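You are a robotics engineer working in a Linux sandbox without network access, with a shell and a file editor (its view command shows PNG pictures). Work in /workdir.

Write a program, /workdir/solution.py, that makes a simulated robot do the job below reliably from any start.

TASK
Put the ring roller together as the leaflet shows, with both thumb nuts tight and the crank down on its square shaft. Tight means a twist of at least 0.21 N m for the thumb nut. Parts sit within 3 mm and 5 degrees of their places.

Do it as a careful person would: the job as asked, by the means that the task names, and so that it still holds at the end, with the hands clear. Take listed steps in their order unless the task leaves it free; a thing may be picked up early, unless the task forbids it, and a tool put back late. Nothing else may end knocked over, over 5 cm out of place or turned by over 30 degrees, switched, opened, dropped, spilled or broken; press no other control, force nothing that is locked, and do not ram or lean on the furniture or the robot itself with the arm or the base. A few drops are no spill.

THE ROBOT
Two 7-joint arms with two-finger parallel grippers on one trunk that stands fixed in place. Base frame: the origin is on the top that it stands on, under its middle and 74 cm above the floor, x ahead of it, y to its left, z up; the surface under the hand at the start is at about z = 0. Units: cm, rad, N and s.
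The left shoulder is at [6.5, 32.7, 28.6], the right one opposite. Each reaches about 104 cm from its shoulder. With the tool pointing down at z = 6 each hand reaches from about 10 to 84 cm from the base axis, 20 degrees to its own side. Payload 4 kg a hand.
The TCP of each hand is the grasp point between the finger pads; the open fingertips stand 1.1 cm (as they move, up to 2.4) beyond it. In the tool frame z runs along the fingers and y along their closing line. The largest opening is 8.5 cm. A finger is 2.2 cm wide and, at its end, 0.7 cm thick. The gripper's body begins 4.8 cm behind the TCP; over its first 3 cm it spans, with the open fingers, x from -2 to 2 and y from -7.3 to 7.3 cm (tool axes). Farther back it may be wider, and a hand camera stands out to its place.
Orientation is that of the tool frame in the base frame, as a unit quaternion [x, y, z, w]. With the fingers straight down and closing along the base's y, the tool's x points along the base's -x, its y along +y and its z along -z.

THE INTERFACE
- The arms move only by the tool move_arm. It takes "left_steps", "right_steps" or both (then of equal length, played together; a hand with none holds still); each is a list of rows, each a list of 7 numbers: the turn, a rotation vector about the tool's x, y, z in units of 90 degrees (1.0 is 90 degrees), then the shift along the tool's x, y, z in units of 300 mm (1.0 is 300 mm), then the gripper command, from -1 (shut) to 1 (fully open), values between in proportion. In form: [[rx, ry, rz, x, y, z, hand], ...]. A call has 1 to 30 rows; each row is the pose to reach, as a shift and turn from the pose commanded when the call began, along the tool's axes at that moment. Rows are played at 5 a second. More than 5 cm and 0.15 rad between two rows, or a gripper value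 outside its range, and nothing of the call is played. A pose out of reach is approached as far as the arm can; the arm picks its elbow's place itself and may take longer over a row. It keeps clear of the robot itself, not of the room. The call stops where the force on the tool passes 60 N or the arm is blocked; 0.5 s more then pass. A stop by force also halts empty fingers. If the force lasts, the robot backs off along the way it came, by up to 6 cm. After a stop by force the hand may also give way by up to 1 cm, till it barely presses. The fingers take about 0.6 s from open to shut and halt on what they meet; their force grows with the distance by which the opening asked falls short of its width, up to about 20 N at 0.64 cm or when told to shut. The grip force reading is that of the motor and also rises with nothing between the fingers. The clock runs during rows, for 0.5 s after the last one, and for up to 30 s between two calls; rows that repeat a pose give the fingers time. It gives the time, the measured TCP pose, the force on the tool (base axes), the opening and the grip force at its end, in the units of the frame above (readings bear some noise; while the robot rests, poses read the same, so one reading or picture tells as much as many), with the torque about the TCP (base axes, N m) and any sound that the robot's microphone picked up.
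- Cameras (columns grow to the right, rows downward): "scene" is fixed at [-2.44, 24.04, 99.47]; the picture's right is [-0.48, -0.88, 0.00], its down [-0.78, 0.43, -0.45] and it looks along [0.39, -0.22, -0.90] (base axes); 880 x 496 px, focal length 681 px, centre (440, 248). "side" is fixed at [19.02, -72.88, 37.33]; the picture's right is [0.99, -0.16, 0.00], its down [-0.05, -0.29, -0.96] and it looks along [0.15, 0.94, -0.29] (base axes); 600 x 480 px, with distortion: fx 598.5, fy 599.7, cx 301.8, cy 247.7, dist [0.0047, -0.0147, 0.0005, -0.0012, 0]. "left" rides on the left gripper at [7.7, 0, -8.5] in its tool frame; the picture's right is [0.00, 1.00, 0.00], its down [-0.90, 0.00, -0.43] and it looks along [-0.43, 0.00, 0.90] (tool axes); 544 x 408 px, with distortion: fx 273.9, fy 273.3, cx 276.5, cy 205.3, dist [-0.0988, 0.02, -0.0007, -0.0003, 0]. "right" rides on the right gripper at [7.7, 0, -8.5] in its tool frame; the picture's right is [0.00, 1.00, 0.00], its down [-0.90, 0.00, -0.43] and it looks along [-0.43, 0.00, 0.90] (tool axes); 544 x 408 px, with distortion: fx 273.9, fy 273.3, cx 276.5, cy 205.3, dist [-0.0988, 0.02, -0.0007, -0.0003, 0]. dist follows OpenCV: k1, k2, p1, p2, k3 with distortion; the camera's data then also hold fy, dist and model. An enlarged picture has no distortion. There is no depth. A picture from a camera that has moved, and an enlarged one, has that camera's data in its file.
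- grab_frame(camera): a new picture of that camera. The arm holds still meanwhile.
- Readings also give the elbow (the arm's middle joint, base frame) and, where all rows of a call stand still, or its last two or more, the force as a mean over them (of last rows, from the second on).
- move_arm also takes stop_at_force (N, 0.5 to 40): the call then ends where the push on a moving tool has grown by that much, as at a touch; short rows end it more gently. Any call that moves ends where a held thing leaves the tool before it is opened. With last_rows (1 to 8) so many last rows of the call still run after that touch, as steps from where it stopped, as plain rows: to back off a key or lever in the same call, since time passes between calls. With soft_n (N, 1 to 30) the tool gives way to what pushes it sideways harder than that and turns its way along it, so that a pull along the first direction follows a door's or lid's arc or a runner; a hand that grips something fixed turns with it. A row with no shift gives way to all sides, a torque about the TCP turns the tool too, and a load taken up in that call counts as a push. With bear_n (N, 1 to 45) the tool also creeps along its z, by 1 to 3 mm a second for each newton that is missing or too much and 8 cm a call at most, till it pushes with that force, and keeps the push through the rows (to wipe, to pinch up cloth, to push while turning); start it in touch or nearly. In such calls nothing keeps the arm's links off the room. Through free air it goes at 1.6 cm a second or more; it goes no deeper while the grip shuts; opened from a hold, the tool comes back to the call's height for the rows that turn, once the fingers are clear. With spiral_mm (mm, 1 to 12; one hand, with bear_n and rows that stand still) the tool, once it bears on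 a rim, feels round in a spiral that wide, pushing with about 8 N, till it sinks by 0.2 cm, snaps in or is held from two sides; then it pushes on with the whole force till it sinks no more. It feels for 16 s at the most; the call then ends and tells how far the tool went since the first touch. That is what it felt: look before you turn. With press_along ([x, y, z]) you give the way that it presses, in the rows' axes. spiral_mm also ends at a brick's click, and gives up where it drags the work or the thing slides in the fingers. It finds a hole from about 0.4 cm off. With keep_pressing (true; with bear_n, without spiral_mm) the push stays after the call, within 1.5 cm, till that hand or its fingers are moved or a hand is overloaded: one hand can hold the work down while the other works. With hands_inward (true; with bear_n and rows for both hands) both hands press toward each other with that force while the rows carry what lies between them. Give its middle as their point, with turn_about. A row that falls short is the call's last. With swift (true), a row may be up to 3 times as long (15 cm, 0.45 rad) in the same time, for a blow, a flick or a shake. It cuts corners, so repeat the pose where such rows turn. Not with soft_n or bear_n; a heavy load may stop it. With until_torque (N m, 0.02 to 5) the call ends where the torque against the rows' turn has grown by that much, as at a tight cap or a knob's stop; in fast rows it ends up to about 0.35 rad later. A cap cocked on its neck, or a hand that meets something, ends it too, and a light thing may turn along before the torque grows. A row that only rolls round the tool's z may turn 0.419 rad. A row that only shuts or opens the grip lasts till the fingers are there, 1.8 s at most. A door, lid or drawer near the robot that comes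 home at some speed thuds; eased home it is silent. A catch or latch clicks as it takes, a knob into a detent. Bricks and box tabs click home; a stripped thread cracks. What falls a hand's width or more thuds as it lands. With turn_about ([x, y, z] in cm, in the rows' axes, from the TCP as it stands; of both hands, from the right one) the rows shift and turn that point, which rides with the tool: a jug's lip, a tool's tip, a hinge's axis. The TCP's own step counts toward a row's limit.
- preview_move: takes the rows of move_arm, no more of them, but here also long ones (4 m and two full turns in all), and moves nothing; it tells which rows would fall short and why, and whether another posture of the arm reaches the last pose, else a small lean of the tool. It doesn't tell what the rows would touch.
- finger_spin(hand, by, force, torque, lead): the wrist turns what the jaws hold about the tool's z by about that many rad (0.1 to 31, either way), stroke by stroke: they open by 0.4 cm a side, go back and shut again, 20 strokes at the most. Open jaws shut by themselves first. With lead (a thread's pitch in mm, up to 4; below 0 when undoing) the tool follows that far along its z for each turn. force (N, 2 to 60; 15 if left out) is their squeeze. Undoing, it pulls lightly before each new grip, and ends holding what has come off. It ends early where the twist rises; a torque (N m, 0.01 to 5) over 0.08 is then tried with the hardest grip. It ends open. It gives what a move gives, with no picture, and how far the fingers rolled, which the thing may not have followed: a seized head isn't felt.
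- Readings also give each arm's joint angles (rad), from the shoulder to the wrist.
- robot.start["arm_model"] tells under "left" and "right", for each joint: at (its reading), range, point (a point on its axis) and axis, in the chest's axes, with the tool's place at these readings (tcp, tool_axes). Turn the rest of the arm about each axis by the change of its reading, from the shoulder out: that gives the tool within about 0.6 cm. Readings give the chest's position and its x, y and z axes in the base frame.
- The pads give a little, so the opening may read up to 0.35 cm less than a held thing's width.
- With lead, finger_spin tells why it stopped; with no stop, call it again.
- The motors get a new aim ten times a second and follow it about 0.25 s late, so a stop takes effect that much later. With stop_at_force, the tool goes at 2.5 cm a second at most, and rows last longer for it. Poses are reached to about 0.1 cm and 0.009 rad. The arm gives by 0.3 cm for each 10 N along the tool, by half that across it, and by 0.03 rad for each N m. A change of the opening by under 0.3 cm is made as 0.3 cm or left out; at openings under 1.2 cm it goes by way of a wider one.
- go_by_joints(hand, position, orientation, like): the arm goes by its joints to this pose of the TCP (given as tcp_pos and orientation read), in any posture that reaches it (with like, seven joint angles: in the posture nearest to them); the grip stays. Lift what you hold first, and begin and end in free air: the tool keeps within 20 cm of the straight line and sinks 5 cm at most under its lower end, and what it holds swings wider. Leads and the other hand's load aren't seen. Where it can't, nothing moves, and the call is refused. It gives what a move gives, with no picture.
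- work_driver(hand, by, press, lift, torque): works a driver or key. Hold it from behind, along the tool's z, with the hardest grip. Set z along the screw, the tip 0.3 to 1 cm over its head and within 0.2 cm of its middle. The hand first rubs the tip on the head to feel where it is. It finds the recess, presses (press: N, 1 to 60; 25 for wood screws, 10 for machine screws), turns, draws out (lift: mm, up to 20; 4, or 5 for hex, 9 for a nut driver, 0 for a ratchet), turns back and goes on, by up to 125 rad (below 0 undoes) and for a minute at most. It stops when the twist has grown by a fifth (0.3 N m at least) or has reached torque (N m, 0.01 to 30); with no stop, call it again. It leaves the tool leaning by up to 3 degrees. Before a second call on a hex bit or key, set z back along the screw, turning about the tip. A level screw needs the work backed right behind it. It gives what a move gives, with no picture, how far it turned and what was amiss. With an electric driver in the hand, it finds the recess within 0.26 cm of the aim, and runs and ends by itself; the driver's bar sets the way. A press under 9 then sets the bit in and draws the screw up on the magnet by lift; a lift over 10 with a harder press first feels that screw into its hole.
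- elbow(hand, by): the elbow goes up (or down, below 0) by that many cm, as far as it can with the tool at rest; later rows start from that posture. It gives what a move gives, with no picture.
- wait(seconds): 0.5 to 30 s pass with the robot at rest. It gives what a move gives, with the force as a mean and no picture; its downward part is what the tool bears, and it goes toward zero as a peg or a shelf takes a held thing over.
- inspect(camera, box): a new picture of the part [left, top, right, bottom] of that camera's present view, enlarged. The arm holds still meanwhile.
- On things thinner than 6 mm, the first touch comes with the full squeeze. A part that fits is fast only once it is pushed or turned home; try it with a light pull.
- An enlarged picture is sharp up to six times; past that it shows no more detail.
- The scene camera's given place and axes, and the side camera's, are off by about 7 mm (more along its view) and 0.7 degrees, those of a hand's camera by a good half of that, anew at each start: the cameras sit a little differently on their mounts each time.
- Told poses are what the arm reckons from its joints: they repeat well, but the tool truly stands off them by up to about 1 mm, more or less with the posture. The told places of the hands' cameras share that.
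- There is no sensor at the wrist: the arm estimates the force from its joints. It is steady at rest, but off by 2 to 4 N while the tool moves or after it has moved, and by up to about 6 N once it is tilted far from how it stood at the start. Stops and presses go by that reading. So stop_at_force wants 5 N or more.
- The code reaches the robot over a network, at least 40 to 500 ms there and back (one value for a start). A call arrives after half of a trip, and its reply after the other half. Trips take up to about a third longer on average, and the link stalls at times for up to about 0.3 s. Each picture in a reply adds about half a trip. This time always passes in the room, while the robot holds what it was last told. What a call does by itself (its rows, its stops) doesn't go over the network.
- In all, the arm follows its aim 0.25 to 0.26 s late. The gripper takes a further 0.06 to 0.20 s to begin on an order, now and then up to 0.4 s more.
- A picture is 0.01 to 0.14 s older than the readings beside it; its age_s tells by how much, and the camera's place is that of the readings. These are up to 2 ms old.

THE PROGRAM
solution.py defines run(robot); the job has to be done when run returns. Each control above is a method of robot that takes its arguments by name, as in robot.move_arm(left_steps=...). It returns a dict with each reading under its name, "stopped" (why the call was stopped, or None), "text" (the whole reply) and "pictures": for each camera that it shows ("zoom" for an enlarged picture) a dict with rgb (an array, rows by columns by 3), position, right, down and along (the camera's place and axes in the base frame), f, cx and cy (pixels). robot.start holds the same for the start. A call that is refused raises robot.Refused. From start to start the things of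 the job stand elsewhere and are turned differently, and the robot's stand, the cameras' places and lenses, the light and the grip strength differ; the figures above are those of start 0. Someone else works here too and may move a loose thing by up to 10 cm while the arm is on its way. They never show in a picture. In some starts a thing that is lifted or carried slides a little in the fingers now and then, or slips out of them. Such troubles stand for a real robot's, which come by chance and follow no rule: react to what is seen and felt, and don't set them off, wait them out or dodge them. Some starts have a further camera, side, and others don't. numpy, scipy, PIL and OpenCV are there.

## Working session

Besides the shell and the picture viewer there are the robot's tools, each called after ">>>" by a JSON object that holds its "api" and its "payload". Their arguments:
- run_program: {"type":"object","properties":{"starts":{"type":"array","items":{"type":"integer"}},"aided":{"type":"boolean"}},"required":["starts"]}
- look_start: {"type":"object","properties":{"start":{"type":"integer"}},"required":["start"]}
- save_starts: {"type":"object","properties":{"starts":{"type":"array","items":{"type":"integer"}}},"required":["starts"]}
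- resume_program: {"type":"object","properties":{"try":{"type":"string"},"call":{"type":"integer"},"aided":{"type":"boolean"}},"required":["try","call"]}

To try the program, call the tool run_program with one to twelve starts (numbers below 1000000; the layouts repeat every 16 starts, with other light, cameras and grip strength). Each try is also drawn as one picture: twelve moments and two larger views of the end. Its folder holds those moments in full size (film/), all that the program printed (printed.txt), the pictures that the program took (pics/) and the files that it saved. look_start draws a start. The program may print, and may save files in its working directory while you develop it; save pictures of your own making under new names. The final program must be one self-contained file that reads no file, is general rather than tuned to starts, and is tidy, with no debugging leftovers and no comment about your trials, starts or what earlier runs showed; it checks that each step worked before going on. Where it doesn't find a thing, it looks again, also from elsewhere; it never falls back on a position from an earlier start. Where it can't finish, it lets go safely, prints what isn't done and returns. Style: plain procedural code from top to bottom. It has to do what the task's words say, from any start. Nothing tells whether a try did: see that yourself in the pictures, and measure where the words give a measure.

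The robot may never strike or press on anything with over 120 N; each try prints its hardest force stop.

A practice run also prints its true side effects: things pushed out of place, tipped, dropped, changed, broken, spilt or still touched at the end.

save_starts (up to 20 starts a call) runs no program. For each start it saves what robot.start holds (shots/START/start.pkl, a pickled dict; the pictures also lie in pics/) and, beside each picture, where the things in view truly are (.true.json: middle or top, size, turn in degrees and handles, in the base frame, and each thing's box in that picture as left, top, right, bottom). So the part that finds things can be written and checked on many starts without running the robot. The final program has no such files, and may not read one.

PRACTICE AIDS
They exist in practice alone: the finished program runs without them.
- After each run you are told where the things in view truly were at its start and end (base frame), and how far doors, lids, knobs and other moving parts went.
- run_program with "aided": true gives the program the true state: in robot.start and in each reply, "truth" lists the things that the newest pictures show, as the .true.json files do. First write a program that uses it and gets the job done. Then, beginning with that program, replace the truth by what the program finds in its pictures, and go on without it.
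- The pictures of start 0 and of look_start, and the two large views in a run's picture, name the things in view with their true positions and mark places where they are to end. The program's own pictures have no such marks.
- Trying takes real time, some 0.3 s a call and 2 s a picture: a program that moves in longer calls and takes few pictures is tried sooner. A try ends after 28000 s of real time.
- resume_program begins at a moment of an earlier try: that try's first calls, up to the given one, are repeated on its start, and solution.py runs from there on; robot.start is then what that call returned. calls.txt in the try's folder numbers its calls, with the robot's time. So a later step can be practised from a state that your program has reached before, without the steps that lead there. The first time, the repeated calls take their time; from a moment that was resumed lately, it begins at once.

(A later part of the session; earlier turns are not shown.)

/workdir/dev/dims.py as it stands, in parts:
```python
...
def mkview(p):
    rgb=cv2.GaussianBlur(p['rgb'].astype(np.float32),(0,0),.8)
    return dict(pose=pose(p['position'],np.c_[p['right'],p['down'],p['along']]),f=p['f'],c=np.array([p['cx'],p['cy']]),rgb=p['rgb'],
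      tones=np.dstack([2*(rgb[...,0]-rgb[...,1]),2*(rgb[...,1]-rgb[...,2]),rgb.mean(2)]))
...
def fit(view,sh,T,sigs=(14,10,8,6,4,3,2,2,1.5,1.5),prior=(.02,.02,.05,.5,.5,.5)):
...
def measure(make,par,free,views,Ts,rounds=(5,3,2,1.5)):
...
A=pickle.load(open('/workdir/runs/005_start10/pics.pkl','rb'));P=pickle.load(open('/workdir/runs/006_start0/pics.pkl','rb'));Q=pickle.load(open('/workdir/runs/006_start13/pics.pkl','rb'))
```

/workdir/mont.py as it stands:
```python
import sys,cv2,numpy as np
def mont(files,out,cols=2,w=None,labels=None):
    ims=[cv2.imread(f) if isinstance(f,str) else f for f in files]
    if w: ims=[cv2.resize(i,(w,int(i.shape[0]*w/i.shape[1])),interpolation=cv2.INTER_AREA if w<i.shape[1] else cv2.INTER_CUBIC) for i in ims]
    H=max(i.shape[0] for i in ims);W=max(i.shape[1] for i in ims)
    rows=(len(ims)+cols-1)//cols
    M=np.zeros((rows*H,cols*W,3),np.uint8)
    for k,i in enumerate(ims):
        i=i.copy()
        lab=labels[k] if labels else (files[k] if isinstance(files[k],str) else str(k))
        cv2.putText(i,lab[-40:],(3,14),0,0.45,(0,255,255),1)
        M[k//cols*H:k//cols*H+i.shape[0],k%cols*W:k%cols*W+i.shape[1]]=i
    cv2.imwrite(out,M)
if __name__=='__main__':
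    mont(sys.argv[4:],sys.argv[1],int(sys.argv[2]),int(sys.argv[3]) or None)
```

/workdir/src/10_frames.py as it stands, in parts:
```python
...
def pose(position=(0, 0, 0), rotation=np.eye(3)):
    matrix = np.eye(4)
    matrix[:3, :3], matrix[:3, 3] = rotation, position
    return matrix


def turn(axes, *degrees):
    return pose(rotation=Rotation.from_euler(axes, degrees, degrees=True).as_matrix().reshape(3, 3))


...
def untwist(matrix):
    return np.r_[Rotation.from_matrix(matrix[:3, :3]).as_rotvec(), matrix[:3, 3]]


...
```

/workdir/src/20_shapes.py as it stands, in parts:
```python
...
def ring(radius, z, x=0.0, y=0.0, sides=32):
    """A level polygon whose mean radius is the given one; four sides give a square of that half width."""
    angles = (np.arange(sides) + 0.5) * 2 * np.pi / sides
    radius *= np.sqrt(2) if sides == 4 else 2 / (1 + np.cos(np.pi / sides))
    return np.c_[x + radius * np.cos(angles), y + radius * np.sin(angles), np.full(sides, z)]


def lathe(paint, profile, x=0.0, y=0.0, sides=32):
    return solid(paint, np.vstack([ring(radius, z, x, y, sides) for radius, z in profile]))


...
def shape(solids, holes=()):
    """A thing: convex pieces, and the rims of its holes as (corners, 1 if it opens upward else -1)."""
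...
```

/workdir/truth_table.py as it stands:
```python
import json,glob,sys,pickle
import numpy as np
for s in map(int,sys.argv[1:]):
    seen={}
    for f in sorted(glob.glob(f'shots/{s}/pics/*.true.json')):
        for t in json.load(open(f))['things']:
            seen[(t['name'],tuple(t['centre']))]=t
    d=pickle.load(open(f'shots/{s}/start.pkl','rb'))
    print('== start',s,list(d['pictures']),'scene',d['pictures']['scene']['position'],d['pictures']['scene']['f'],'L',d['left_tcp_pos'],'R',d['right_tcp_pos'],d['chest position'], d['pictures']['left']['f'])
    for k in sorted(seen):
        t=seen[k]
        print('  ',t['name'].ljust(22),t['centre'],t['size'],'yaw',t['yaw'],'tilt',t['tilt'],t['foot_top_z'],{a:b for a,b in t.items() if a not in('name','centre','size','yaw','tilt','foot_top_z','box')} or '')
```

View /workdir/v/a.png

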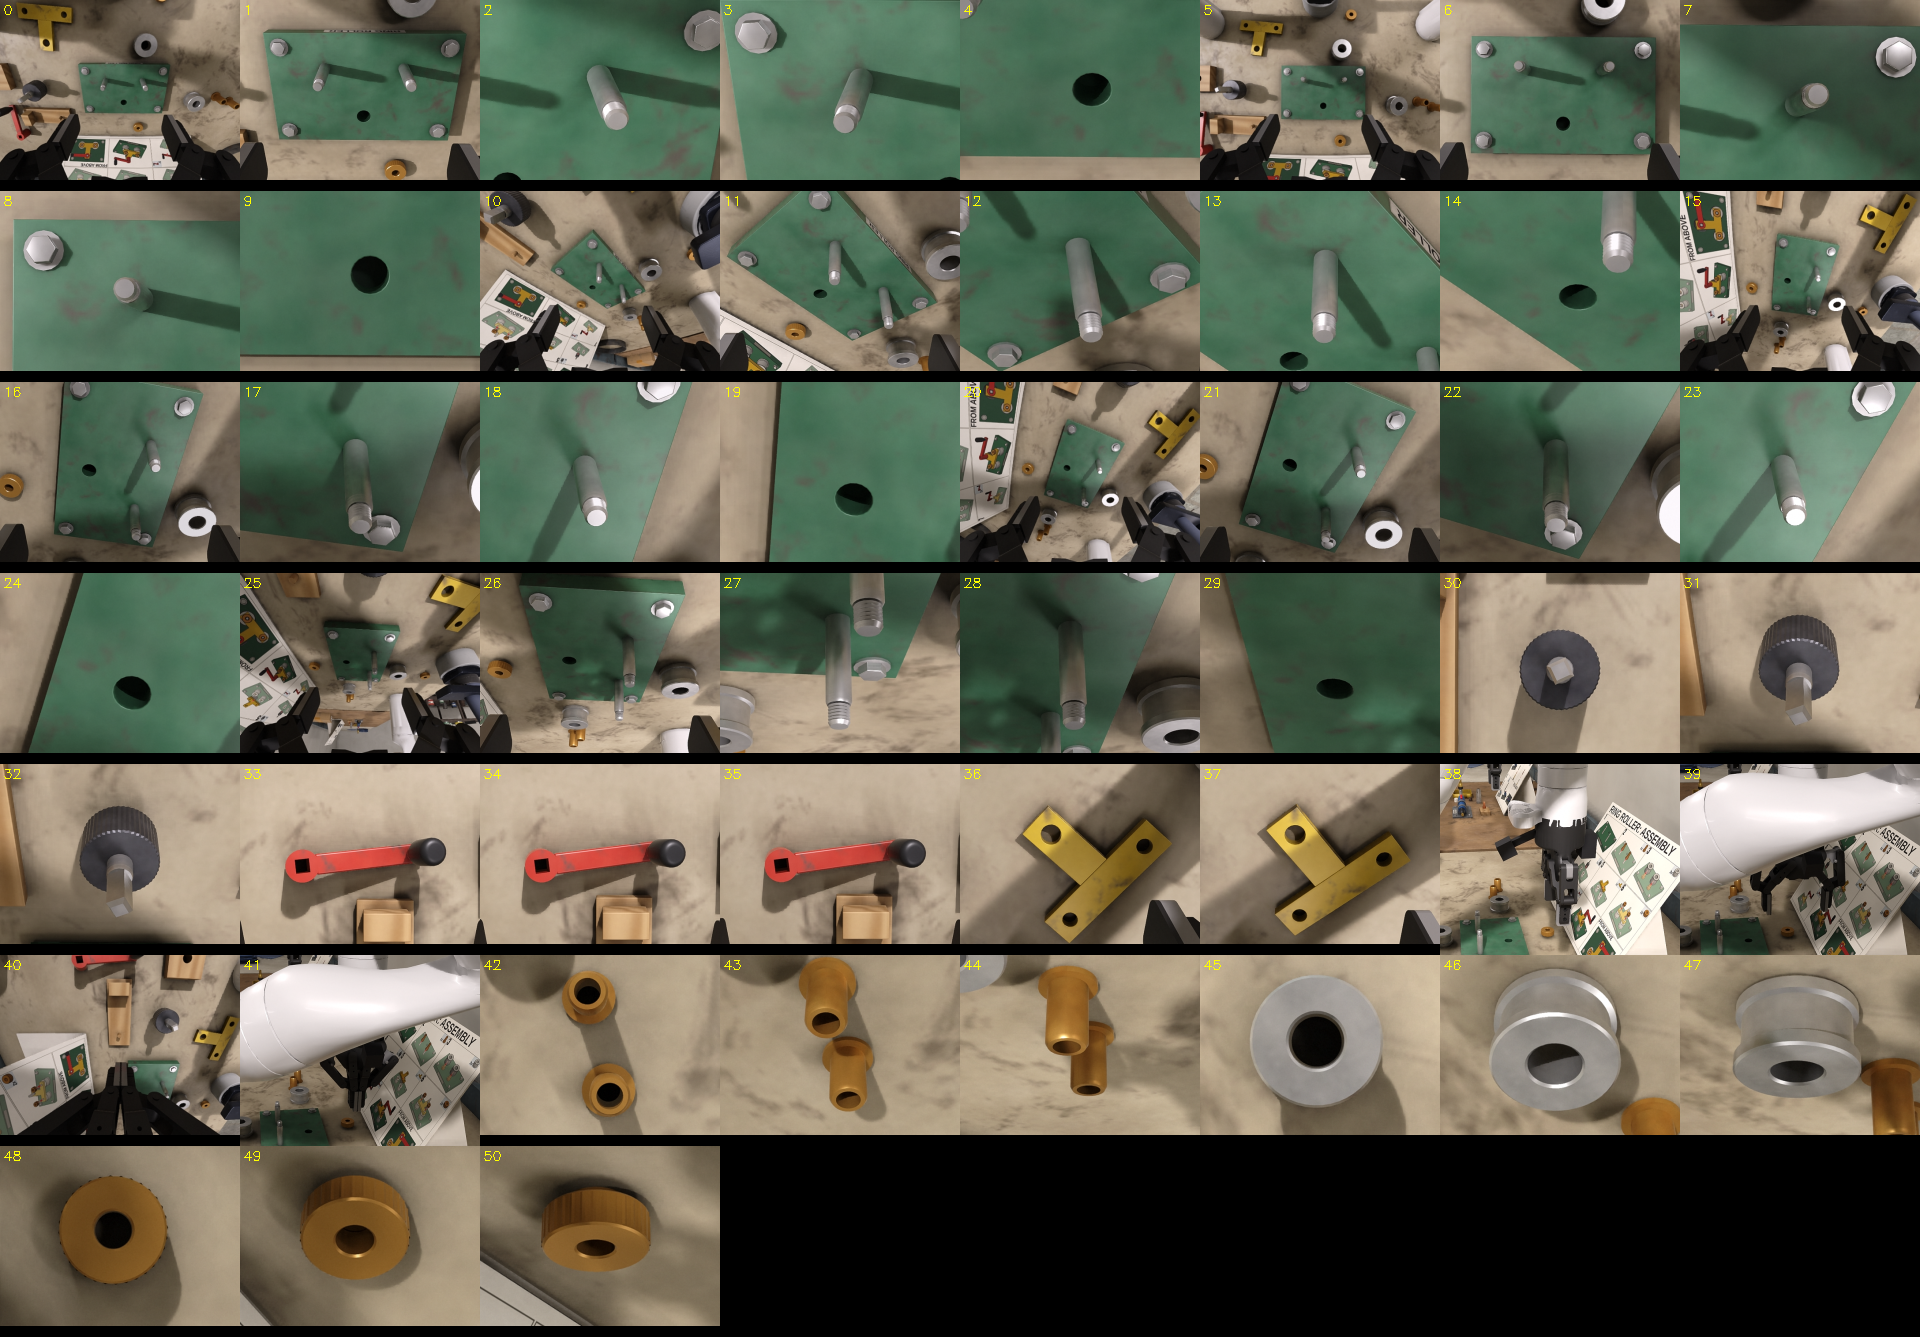

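```bash
cd /workdir; rm -f v/a.png; cat > dev/dims1.py <<'EOF'
from dims import *
def plate(top,W,D,px,py,hy,hr,pr,sh,sr,st,tr,ch,bx,by,wr,wt):
    s=[box('g',(-D,D),(-W,W),(0,top))]
    for y in(-px,px): s+=[lathe('s',[(pr,top),(pr,sh)],py,y),lathe('s',[(sr,sh),(sr,st-ch),(tr,st)],py,y)]
    for x,y in product((-by,by),(-bx,bx)): s+=[lathe('s',[(wr,top),(wr,top+wt)],x,y)]
    return shape(s,[(ring(hr,top,hy,0),1)])
par=dict(top=1.8,W=11,D=7,px=4.5,py=-3,hy=3.4,hr=.83,pr=.6,sh=6.3,sr=.5,st=7.3,tr=.4,ch=.15,bx=9.4,by=5.4,wr=1,wt=.15)
sh=plate(**par)
T=fit(mkview(A[6]),sh,pose((26.5,.5,0)));print(T.round(3))
V=[];Ts=[]
for i in (1,6,11,16,21,26):
    v=mkview(A[i]);Ti=fit(v,sh,T,(20,14,10,8,6,4,3,2,2));print(i,untwist(Ti).round(3))
    V.append(v);Ts.append(Ti)
    if i in(1,11,26):
        for j in (1,2): V.append(mkview(A[i+j]));Ts.append(Ti)
import dims
f0=dims.fit
dims.fit=lambda v,s,T:T
p,Ts,im=measure(plate,par,[k for k in par if k!='W'],V,Ts,(8,5,3,2,1.5,1.5))
mont([im[i] for i in (0,1,4,5,9,10)],'/workdir/v/a.png',3,None,['']*6)
EOF
cd dev; time python3 dims1.py
```

```text
[[ 1.000e+00  4.000e-03 -2.000e-03  2.660e+01]
 [-4.000e-03  1.000e+00 -2.000e-03  1.032e+00]
 [ 2.000e-03  2.000e-03  1.000e+00  3.900e-02]
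 [ 0.000e+00  0.000e+00  0.000e+00  1.000e+00]]
1 [ 5.0000e-03 -4.0000e-03 -3.0000e-03  2.6681e+01  1.0420e+00  1.8000e-01]
6 [ 2.000e-03 -2.000e-03 -4.000e-03  2.660e+01  1.032e+00  4.100e-02]
11 [ 6.0000e-03  0.0000e+00 -1.0000e-03  2.6562e+01  1.4090e+00  3.0700e-01]
16 [ 4.0000e-03  3.0000e-03 -3.0000e-03  2.6265e+01  1.5320e+00  2.1100e-01]
21 [ 3.0000e-03  3.0000e-03 -3.0000e-03  2.6165e+01  1.5300e+00  2.0200e-01]
26 [ 1.700e-02  1.100e-02 -0.000e+00  2.629e+01  1.177e+00  4.420e-01]
top=1.770(9) D=7.004(3) px=4.507(2) py=-3.006(3) hy=3.396(5) hr=0.836(3) pr=0.595(1) sh=6.283(10) sr=0.498(2) st=7.222(10) tr=0.401(2) ch=0.212(13) bx=9.419(3) by=5.412(3) wr=1.003(2) wt=0.160(4) | med 0.16
    [(26.68, 1.04, 0.2), (26.67, 1.03, 0.21), (26.67, 1.05, 0.21), (26.6, 1.03, 0.04), (26.54, 1.4, 0.36), (26.54, 1.39, 0.34), (26.54, 1.38, 0.36), (26.27, 1.54, 0.24), (26.17, 1.53, 0.24), (26.28, 1.54, 0.43), (26.27, 1.57, 0.41), (26.28, 1.57, 0.42)]
real	0m15.055s
user	0m15.226s
sys	0m0.409s
```

View /workdir/v/a.png

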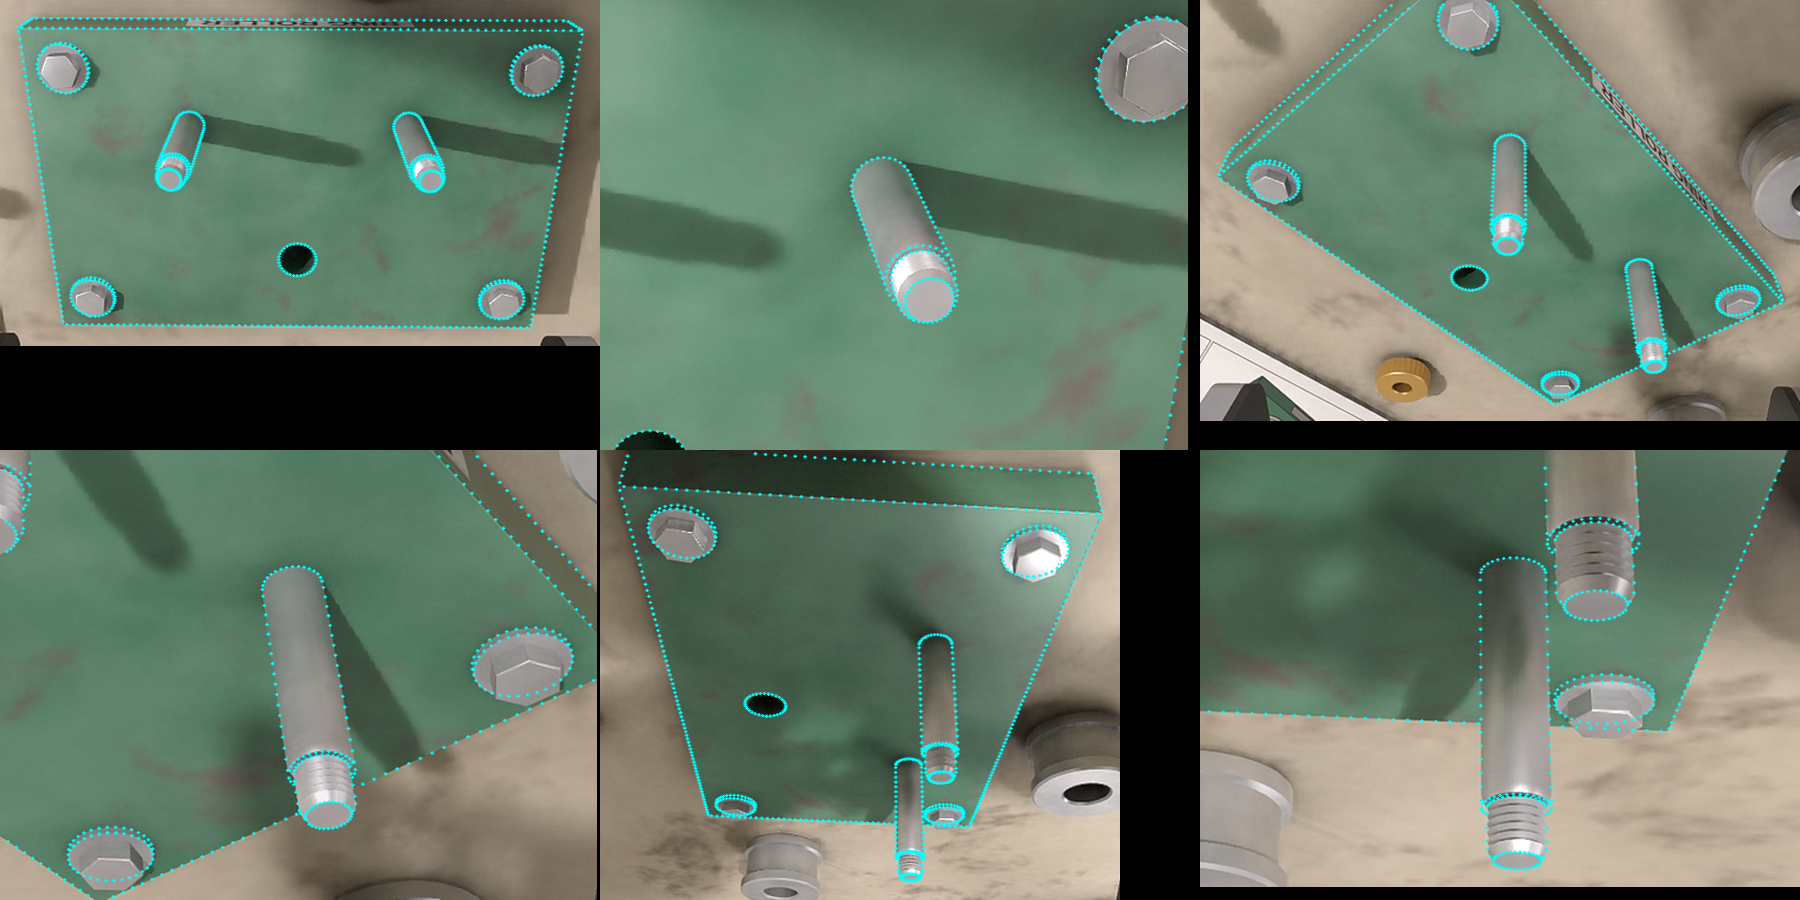

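```bash
cd /workdir; rm -f v/a.png; cat > dev/dims2.py <<'EOF'
from dims import *
import dims
f0=dims.fit
def init(v,sh,T,yaws=(0,)):
    return f0(v,sh,T,(30,22,16,12,9,6,4,3,2,2),prior=(.02,.02,.1,.5,.5,.4))
dims.fit=lambda v,s,T:T
out=[]
def run(make,par,free,pics,T):
    V=[mkview(p) for p in pics];Ts=T if isinstance(T,list) else [T]*len(V)
    Ts=[init(v,make(**par),T) for v,T in zip(V,Ts)]
    p,Ts,im=measure(make,par,free,V,Ts,(6,4,3,2,1.5,1.5));out.extend(im)
def bush(fr,fh,r,h,ch,tr,br): return shape([lathe('b',[(fr,0),(fr,fh)]),lathe('b',[(r,fh),(r,h-ch),(tr,h)])],[(ring(br,h),1)])
run(bush,dict(fr=1.45,fh=.3,r=1,h=3.5,ch=.2,tr=.85,br=.65),['fh','r','ch','tr','br','h'],A[42:45],pose((28.7,28.3,0)))
def roller(r,rim,gr,s,ch,br,h): return shape([lathe('b',[(r-ch,0),(r,ch),(r,rim),(gr,rim+s)]),lathe('b',[(gr,rim+s),(gr,h-rim-s)]),lathe('b',[(r-ch,h),(r,h-ch),(r,h-rim),(gr,h-rim-s)])],[(ring(br,h),1)])
run(roller,dict(r=2.5,rim=.45,gr=2.25,s=.25,ch=.08,br=1.1,h=3),['rim','gr','s','ch','br','h'],A[45:48],pose((29.6,20.8,0)))
def nut(r,b,ch,br,h): return shape([lathe('b',[(.9,0),(.9,b)]),lathe('b',[(r-ch,b),(r,b+ch),(r,h-ch),(r-ch,h)])],[(ring(br,h),1)])
run(nut,dict(r=1.5,b=.3,ch=.06,br=.56,h=1.5),['b','ch','br'],A[48:51],pose((39.3,5.7,0)))
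def bridge(L,w,sw,sl,px,hr,hx,dr,t): return shape([box('y',(-w,w),(-L,L),(0,t)),box('y',(w,sl),(-sw,sw),(0,t))],[(ring(hr,t,0,px),1),(ring(hr,t,0,-px),1),(ring(dr,t,hx,0),1)])
Tb=pose((11.2,-17,0))@turn('z',-98+90)@pose((-3.35,0,0))
run(bridge,dict(L=6.2,w=1.5,sw=1.6,sl=8.2,px=4.5,hr=.65,hx=6.4,dr=.87,t=1),['w','sw','sl','px','hr','hx','dr','t'],A[36:38],Tb)
mont(out,'/workdir/v/a.png',4,None,['']*20)
EOF
cd dev; time python3 dims2.py
```

```text
fh=0.297(11) r=1.003(3) ch=0.238(26) tr=0.884(4) br=0.642(3) h=3.511(18) | med 0.13
    [(28.85, 28.13, -0.37), (29.03, 28.43, -0.46), (29.1, 28.6, -0.37)]
rim=0.601(5) gr=2.249(5) s=0.083(8) ch=0.102(2) br=1.147(2) h=3.005(6) | med 0.11
    [(29.81, 20.68, -0.29), (29.93, 20.88, -0.39), (29.98, 21.05, -0.35)]
b=0.397(5) ch=0.061(2) br=0.594(2) | med 0.16
    [(39.5, 5.45, -0.27), (39.56, 5.67, -0.33), (39.62, 5.84, -0.32)]
w=1.478(5) sw=1.589(4) sl=8.167(14) px=4.506(6) hr=0.661(4) hx=6.378(12) dr=0.861(5) t=1.001(20) | med 0.14
    [(7.75, -16.06, -0.1), (7.67, -16.09, -0.02)]
real	0m4.983s
user	0m4.858s
sys	0m0.185s
```

View /workdir/v/a.png

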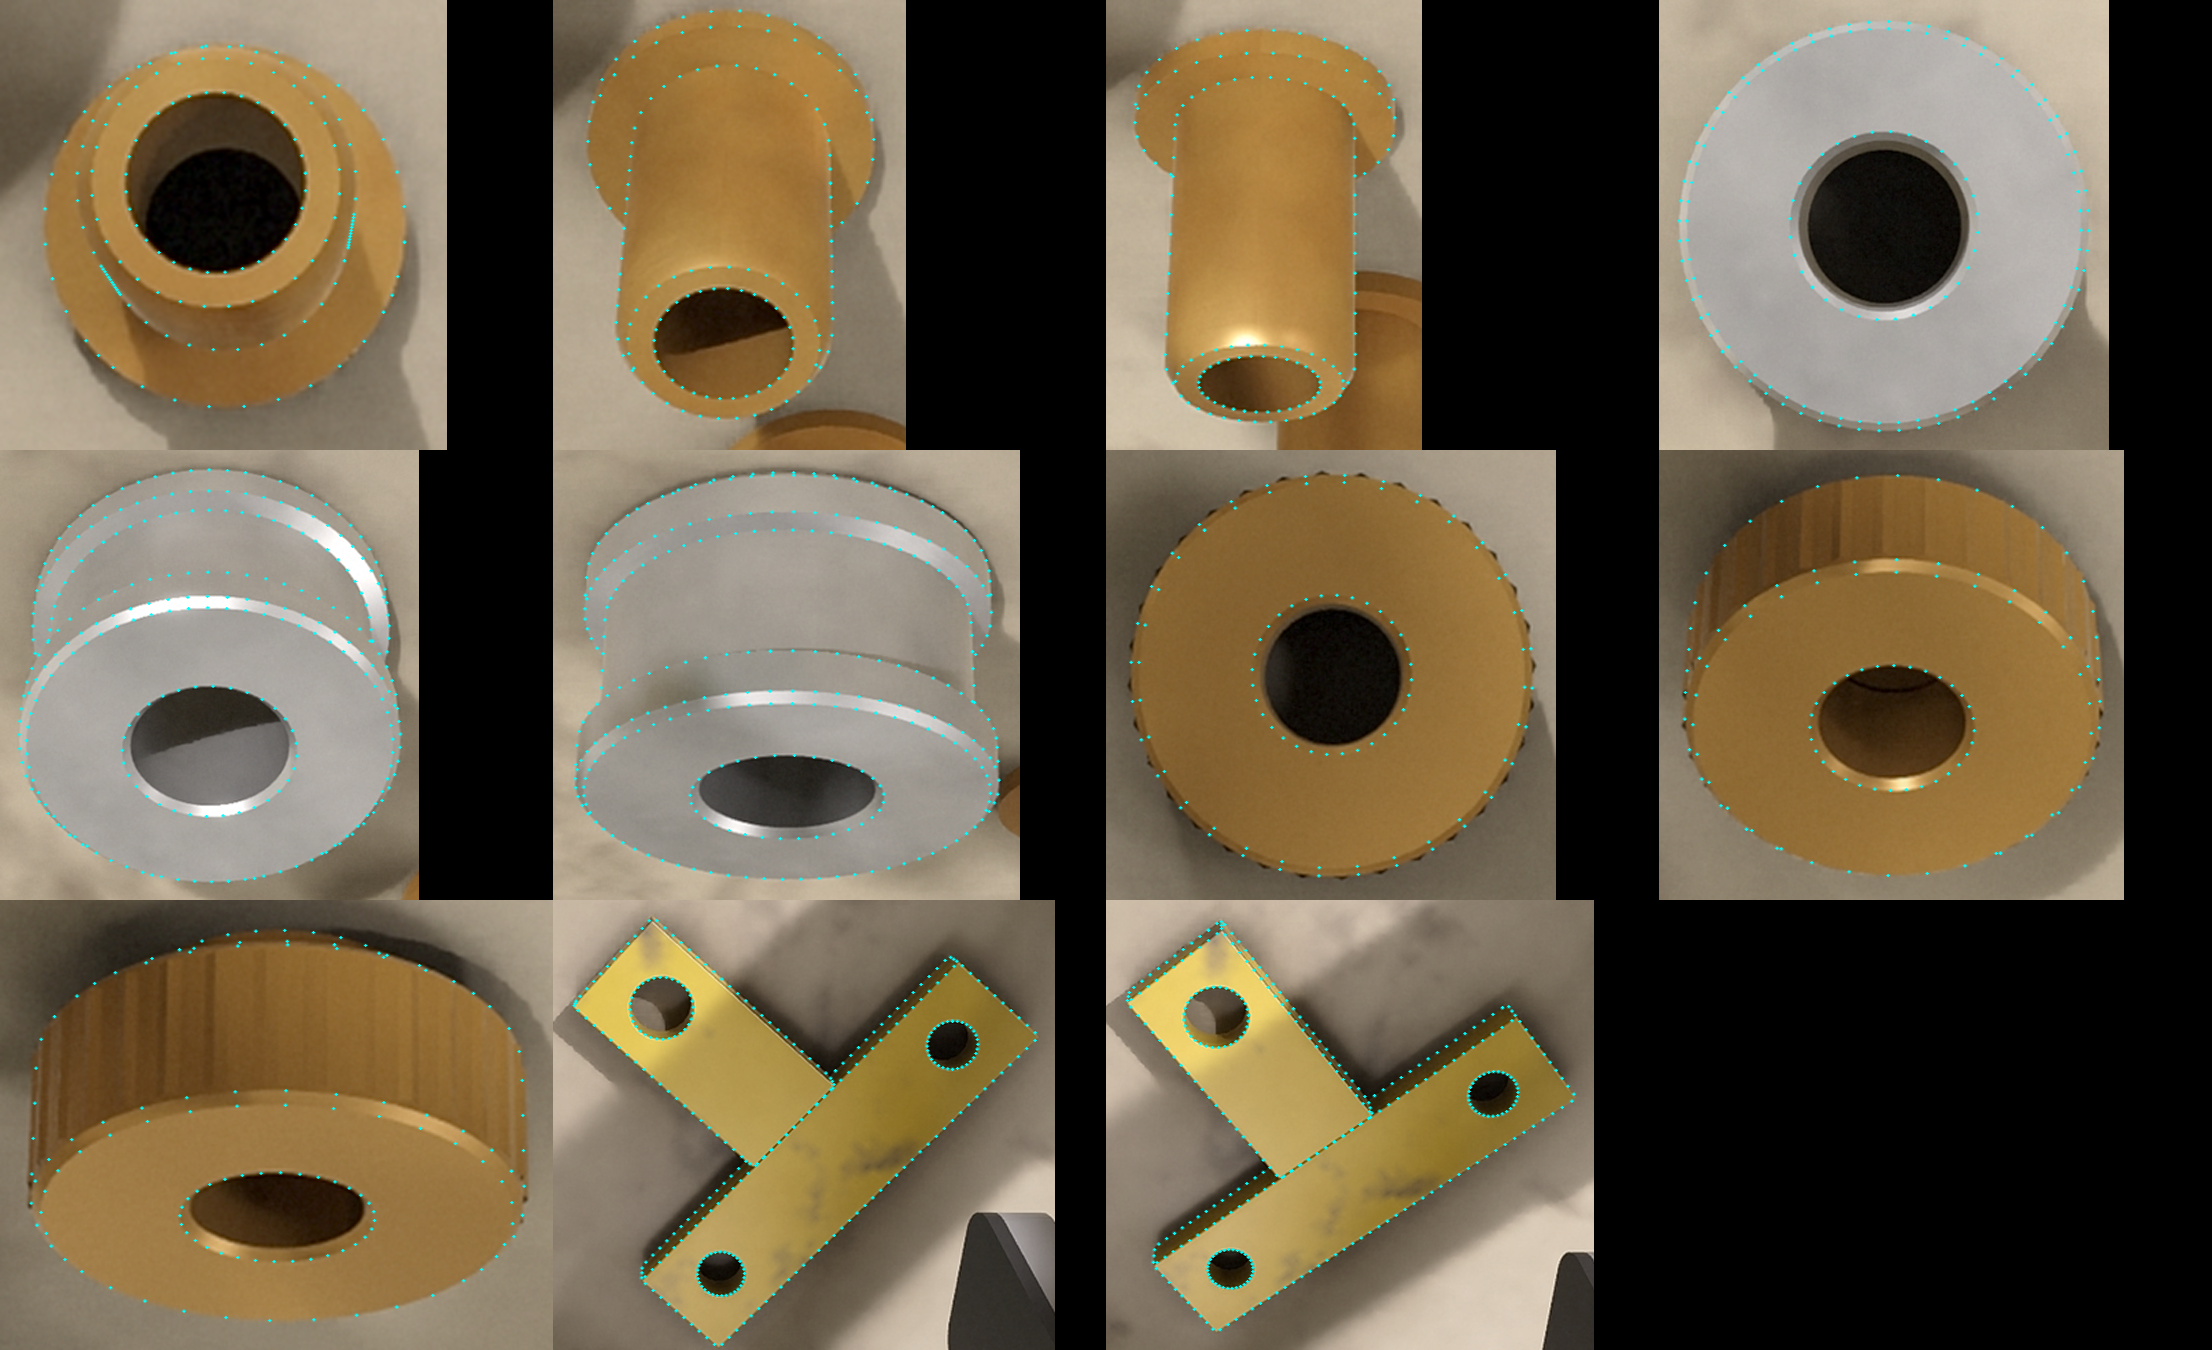

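```bash
cd /workdir; rm -f v/a.png; python3 truth_table.py 13 | grep -E "crank|drive|rest"; sed -n '1,11p' dev/dims2.py > dev/dims3.py; cat >> dev/dims3.py <<'EOF'
def drive(sr,s0,cr,cz,r,b1,ch,jr,jz,q,tz,tq,h):
    return shape([lathe('s',[(s0,0),(sr,.2),(sr,1.5)]),lathe('s',[(cr,1.5),(cr,cz)]),lathe('d',[(r-ch,cz),(r,cz+ch),(r,b1-ch),(r-ch,b1)]),lathe('s',[(jr,b1),(jr,jz)]),lathe('s',[(q,jz),(q,tz),(tq,h)],sides=4)])
pd=dict(sr=.8,s0=.65,cr=1.25,cz=1.8,r=2.5,b1=4.8,ch=.1,jr=.8,jz=5.9,q=.6,tz=8.6,tq=.5,h=8.9)
Tl=pose((17.9,-2.4,2.5))@turn('z',85+90)@turn('y',90)@pose((0,0,-4.45))
if len(sys.argv)>1: Tl=pose((17.9,-2.4,2.5))@turn('z',float(sys.argv[1]))@turn('y',90)@pose((0,0,-4.45))
run(drive,pd,['sr','s0','cr','cz','b1','ch','jr','jz','q','tz','tq'],A[30:33]+P[0:3],[pose((25.7,-22,0))@turn('z',-155)]*3+[Tl]*3)
def crank(r,h,az,w,L,hx,hr,nr,nz,tz,tr,q):
    return shape([lathe('r',[(r,0),(r,h)]),box('r',(1,L),(-w,w),(az,h)),lathe('d',[(nr,h),(nr,nz)],hx),lathe('d',[(hr,nz),(hr,tz),(tr,7.8)],hx)],[(ring(q,h,sides=4),1)])
pc=dict(r=1.4,h=3.2,az=2.4,w=1,L=11,hx=10,hr=1.2,nr=.55,nz=3.6,tz=7.5,tr=.9,q=.63)
Tc=pose((41.8,-17.6,5.1))@turn('z',-112)@pose((-4.9,0,-3.9))
run(crank,pc,[k for k in pc if k!='r'],P[3:6],Tc)
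mont(out,'/workdir/v/a.png',3,None,['']*20)
EOF
cd dev; time python3 dims3.py; cd ..;  python3 -c "
import pickle,sys
sys.path[:0]=['/workdir']
from mont import mont
P=pickle.load(open('runs/006_start0/pics.pkl','rb'));Q=pickle.load(open('runs/006_start13/pics.pkl','rb'))
mont([p['rgb'][:,:,::-1].copy() for p in P[:12]+Q[:12]],'v/b.png',6,320,[str(i) for i in range(51)])
"
```

```text
   crank                  [41.5, -14.7, 1.3] [12.6, 2.8, 7.8] yaw 64.0 tilt 90 [-0.3, 2.8] 
   crank rest             [40.5, -27.5, 1.8] [15.0, 5.2, 3.6] yaw -90.0 tilt 0 [0.0, 3.6] 
   knurled drive roller   [24.1, -27.5, 4.5] [5.0, 5.0, 8.9] yaw -71.0 tilt 0 [0.0, 8.9] 
   roller rest            [27.5, -39.0, 1.1] [7.2, 7.2, 2.2] yaw -90.0 tilt 0 [0.0, 2.2] 
sr=0.807(6) s0=0.657(8) cr=1.205(6) cz=1.800(5) b1=4.797(6) ch=0.095(3) jr=0.800(3) jz=6.081(10) q=0.557(3) tz=8.561(26) tq=0.386(5) | med 0.31
    [(25.81, -21.55, -0.37), (25.74, -21.44, -0.02), (25.76, -21.42, -0.02), (21.97, -3.26, 1.9), (21.71, -2.36, 1.84), (22.87, -3.0, 1.95)]
h=3.204(16) az=2.669(22) w=0.885(4) L=11.001(32) hx=10.061(28) hr=1.123(5) nr=0.550(100) nz=3.289(33) tz=7.337(56) tr=0.987(8) q=0.583(5) | med 0.3
    [(43.45, -12.98, 0.43), (43.5, -12.47, 0.75), (43.92, -13.73, 0.44)]
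real	0m7.346s
user	0m7.886s
sys	0m0.202s
```

View /workdir/v/a.png

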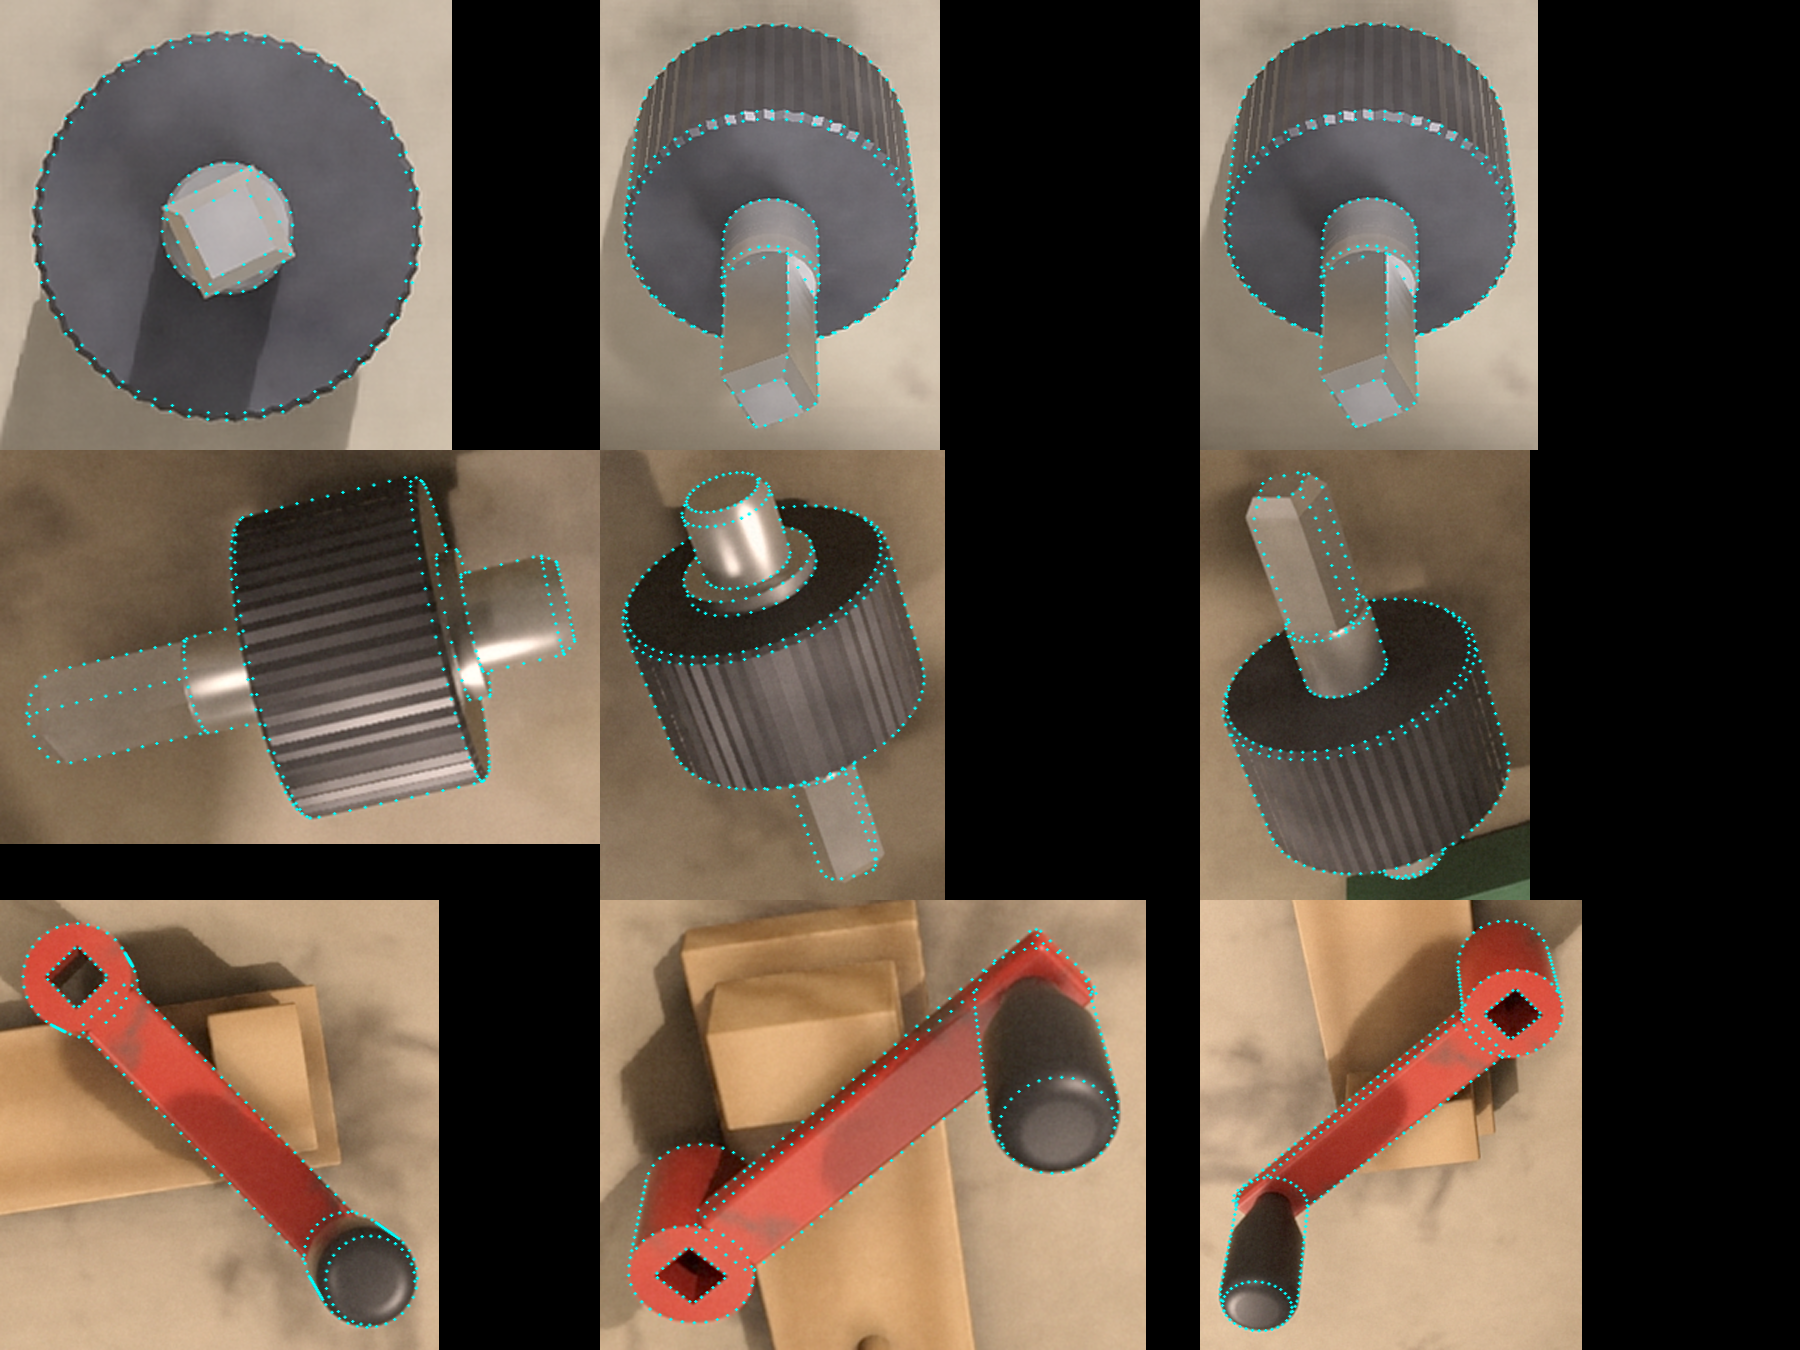

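View /workdir/v/b.png

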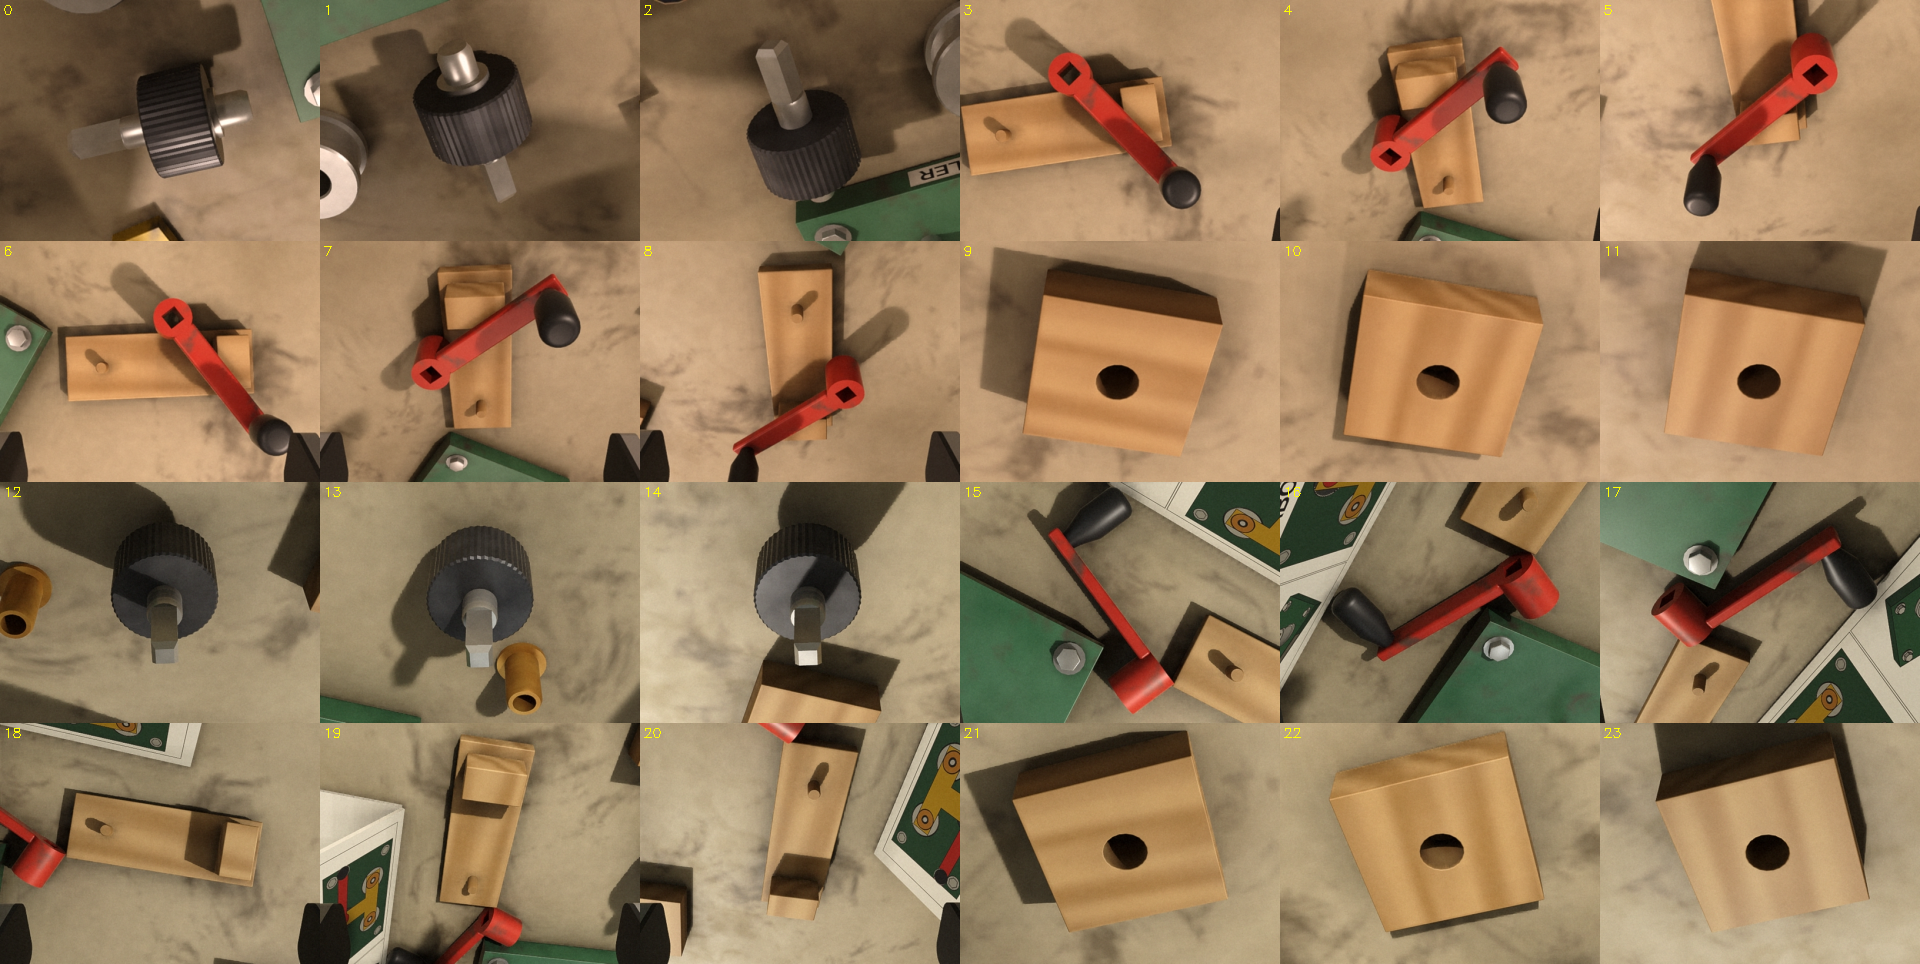

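```bash
cd /workdir; rm -f v/a.png; sed -n '1,11p' dev/dims2.py > dev/dims4.py; cat >> dev/dims4.py <<'EOF'
def crank(r,h,az,at,w,L,hx,hr,nr,nz,bz,tz,tr,q):
    return shape([lathe('r',[(r,0),(r,h)]),box('r',(1,L),(-w,w),(az,at)),lathe('d',[(nr,at),(nr,nz)],hx),lathe('d',[(nr,nz),(hr,bz),(hr,tz),(tr,7.8)],hx)],[(ring(q,h,sides=4),1),(ring(q,0,sides=4),-1)])
pc=dict(r=1.4,h=3.2,az=2.4,at=3.1,w=.9,L=11,hx=10.1,hr=1.12,nr=.55,nz=3.5,bz=5.3,tz=7.4,tr=.8,q=.585)
Tc=pose((41.8,-17.6,5.1))@turn('z',-112)@pose((-4.9,0,-3.9))
Td=pose((41.5,-14.7,1.3))@turn('z',64)@turn('x',90)@pose((-4.9,0,-3.9))
Te=pose((37.8,-33.7,2.9))@turn('z',-173)@turn('y',14)@pose((-4.9,0,-3.9))
run(crank,pc,[k for k in pc if k!='r'],P[3:6]+Q[3:6]+A[33:34],[Tc]*3+[Td]*3+[Te])
def rest(t,b0,b1,bw,px,pr,pz):
    return shape([box('w',(-7.5,7.5),(-2.6,2.6),(0,t)),box('w',(b0,b1),(-bw,bw),(t,3.6)),lathe('w',[(pr,t),(pr,pz)],px)])
run(rest,dict(t=1.2,b0=4.3,b1=6.9,bw=2,px=-4.7,pr=.4,pz=3.4),['t','b0','b1','bw','px','pr','pz'],Q[6:9],pose((40.5,-27.5,0))@turn('z',-90))
mont(out,'/workdir/v/a.png',4,None,['']*20)
EOF
cd dev; time python3 dims4.py
```

```text
h=3.210(9) az=2.443(7) at=3.168(7) w=0.861(4) L=11.032(18) hx=10.094(16) hr=1.138(3) nr=0.575(6) nz=3.187(10) bz=5.063(27) tz=7.415(12) tr=0.865(6) q=0.587(4) | med 0.35
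    [(43.45, -13.0, 0.68), (43.47, -12.33, 0.56), (43.9, -13.71, 0.51), (36.4, -17.49, 1.07), (35.92, -17.6, 1.07), (36.15, -17.4, 0.86), (43.6, -32.64, -0.11)]
t=1.227(21) b0=4.319(13) b1=6.678(13) bw=1.988(6) px=-4.572(13) pr=0.378(6) pz=2.784(34) | med 0.25
    [(40.99, -27.77, -0.34), (40.53, -27.6, -0.51), (40.84, -27.62, -0.52)]
real	0m6.256s
user	0m6.807s
sys	0m0.176s
```

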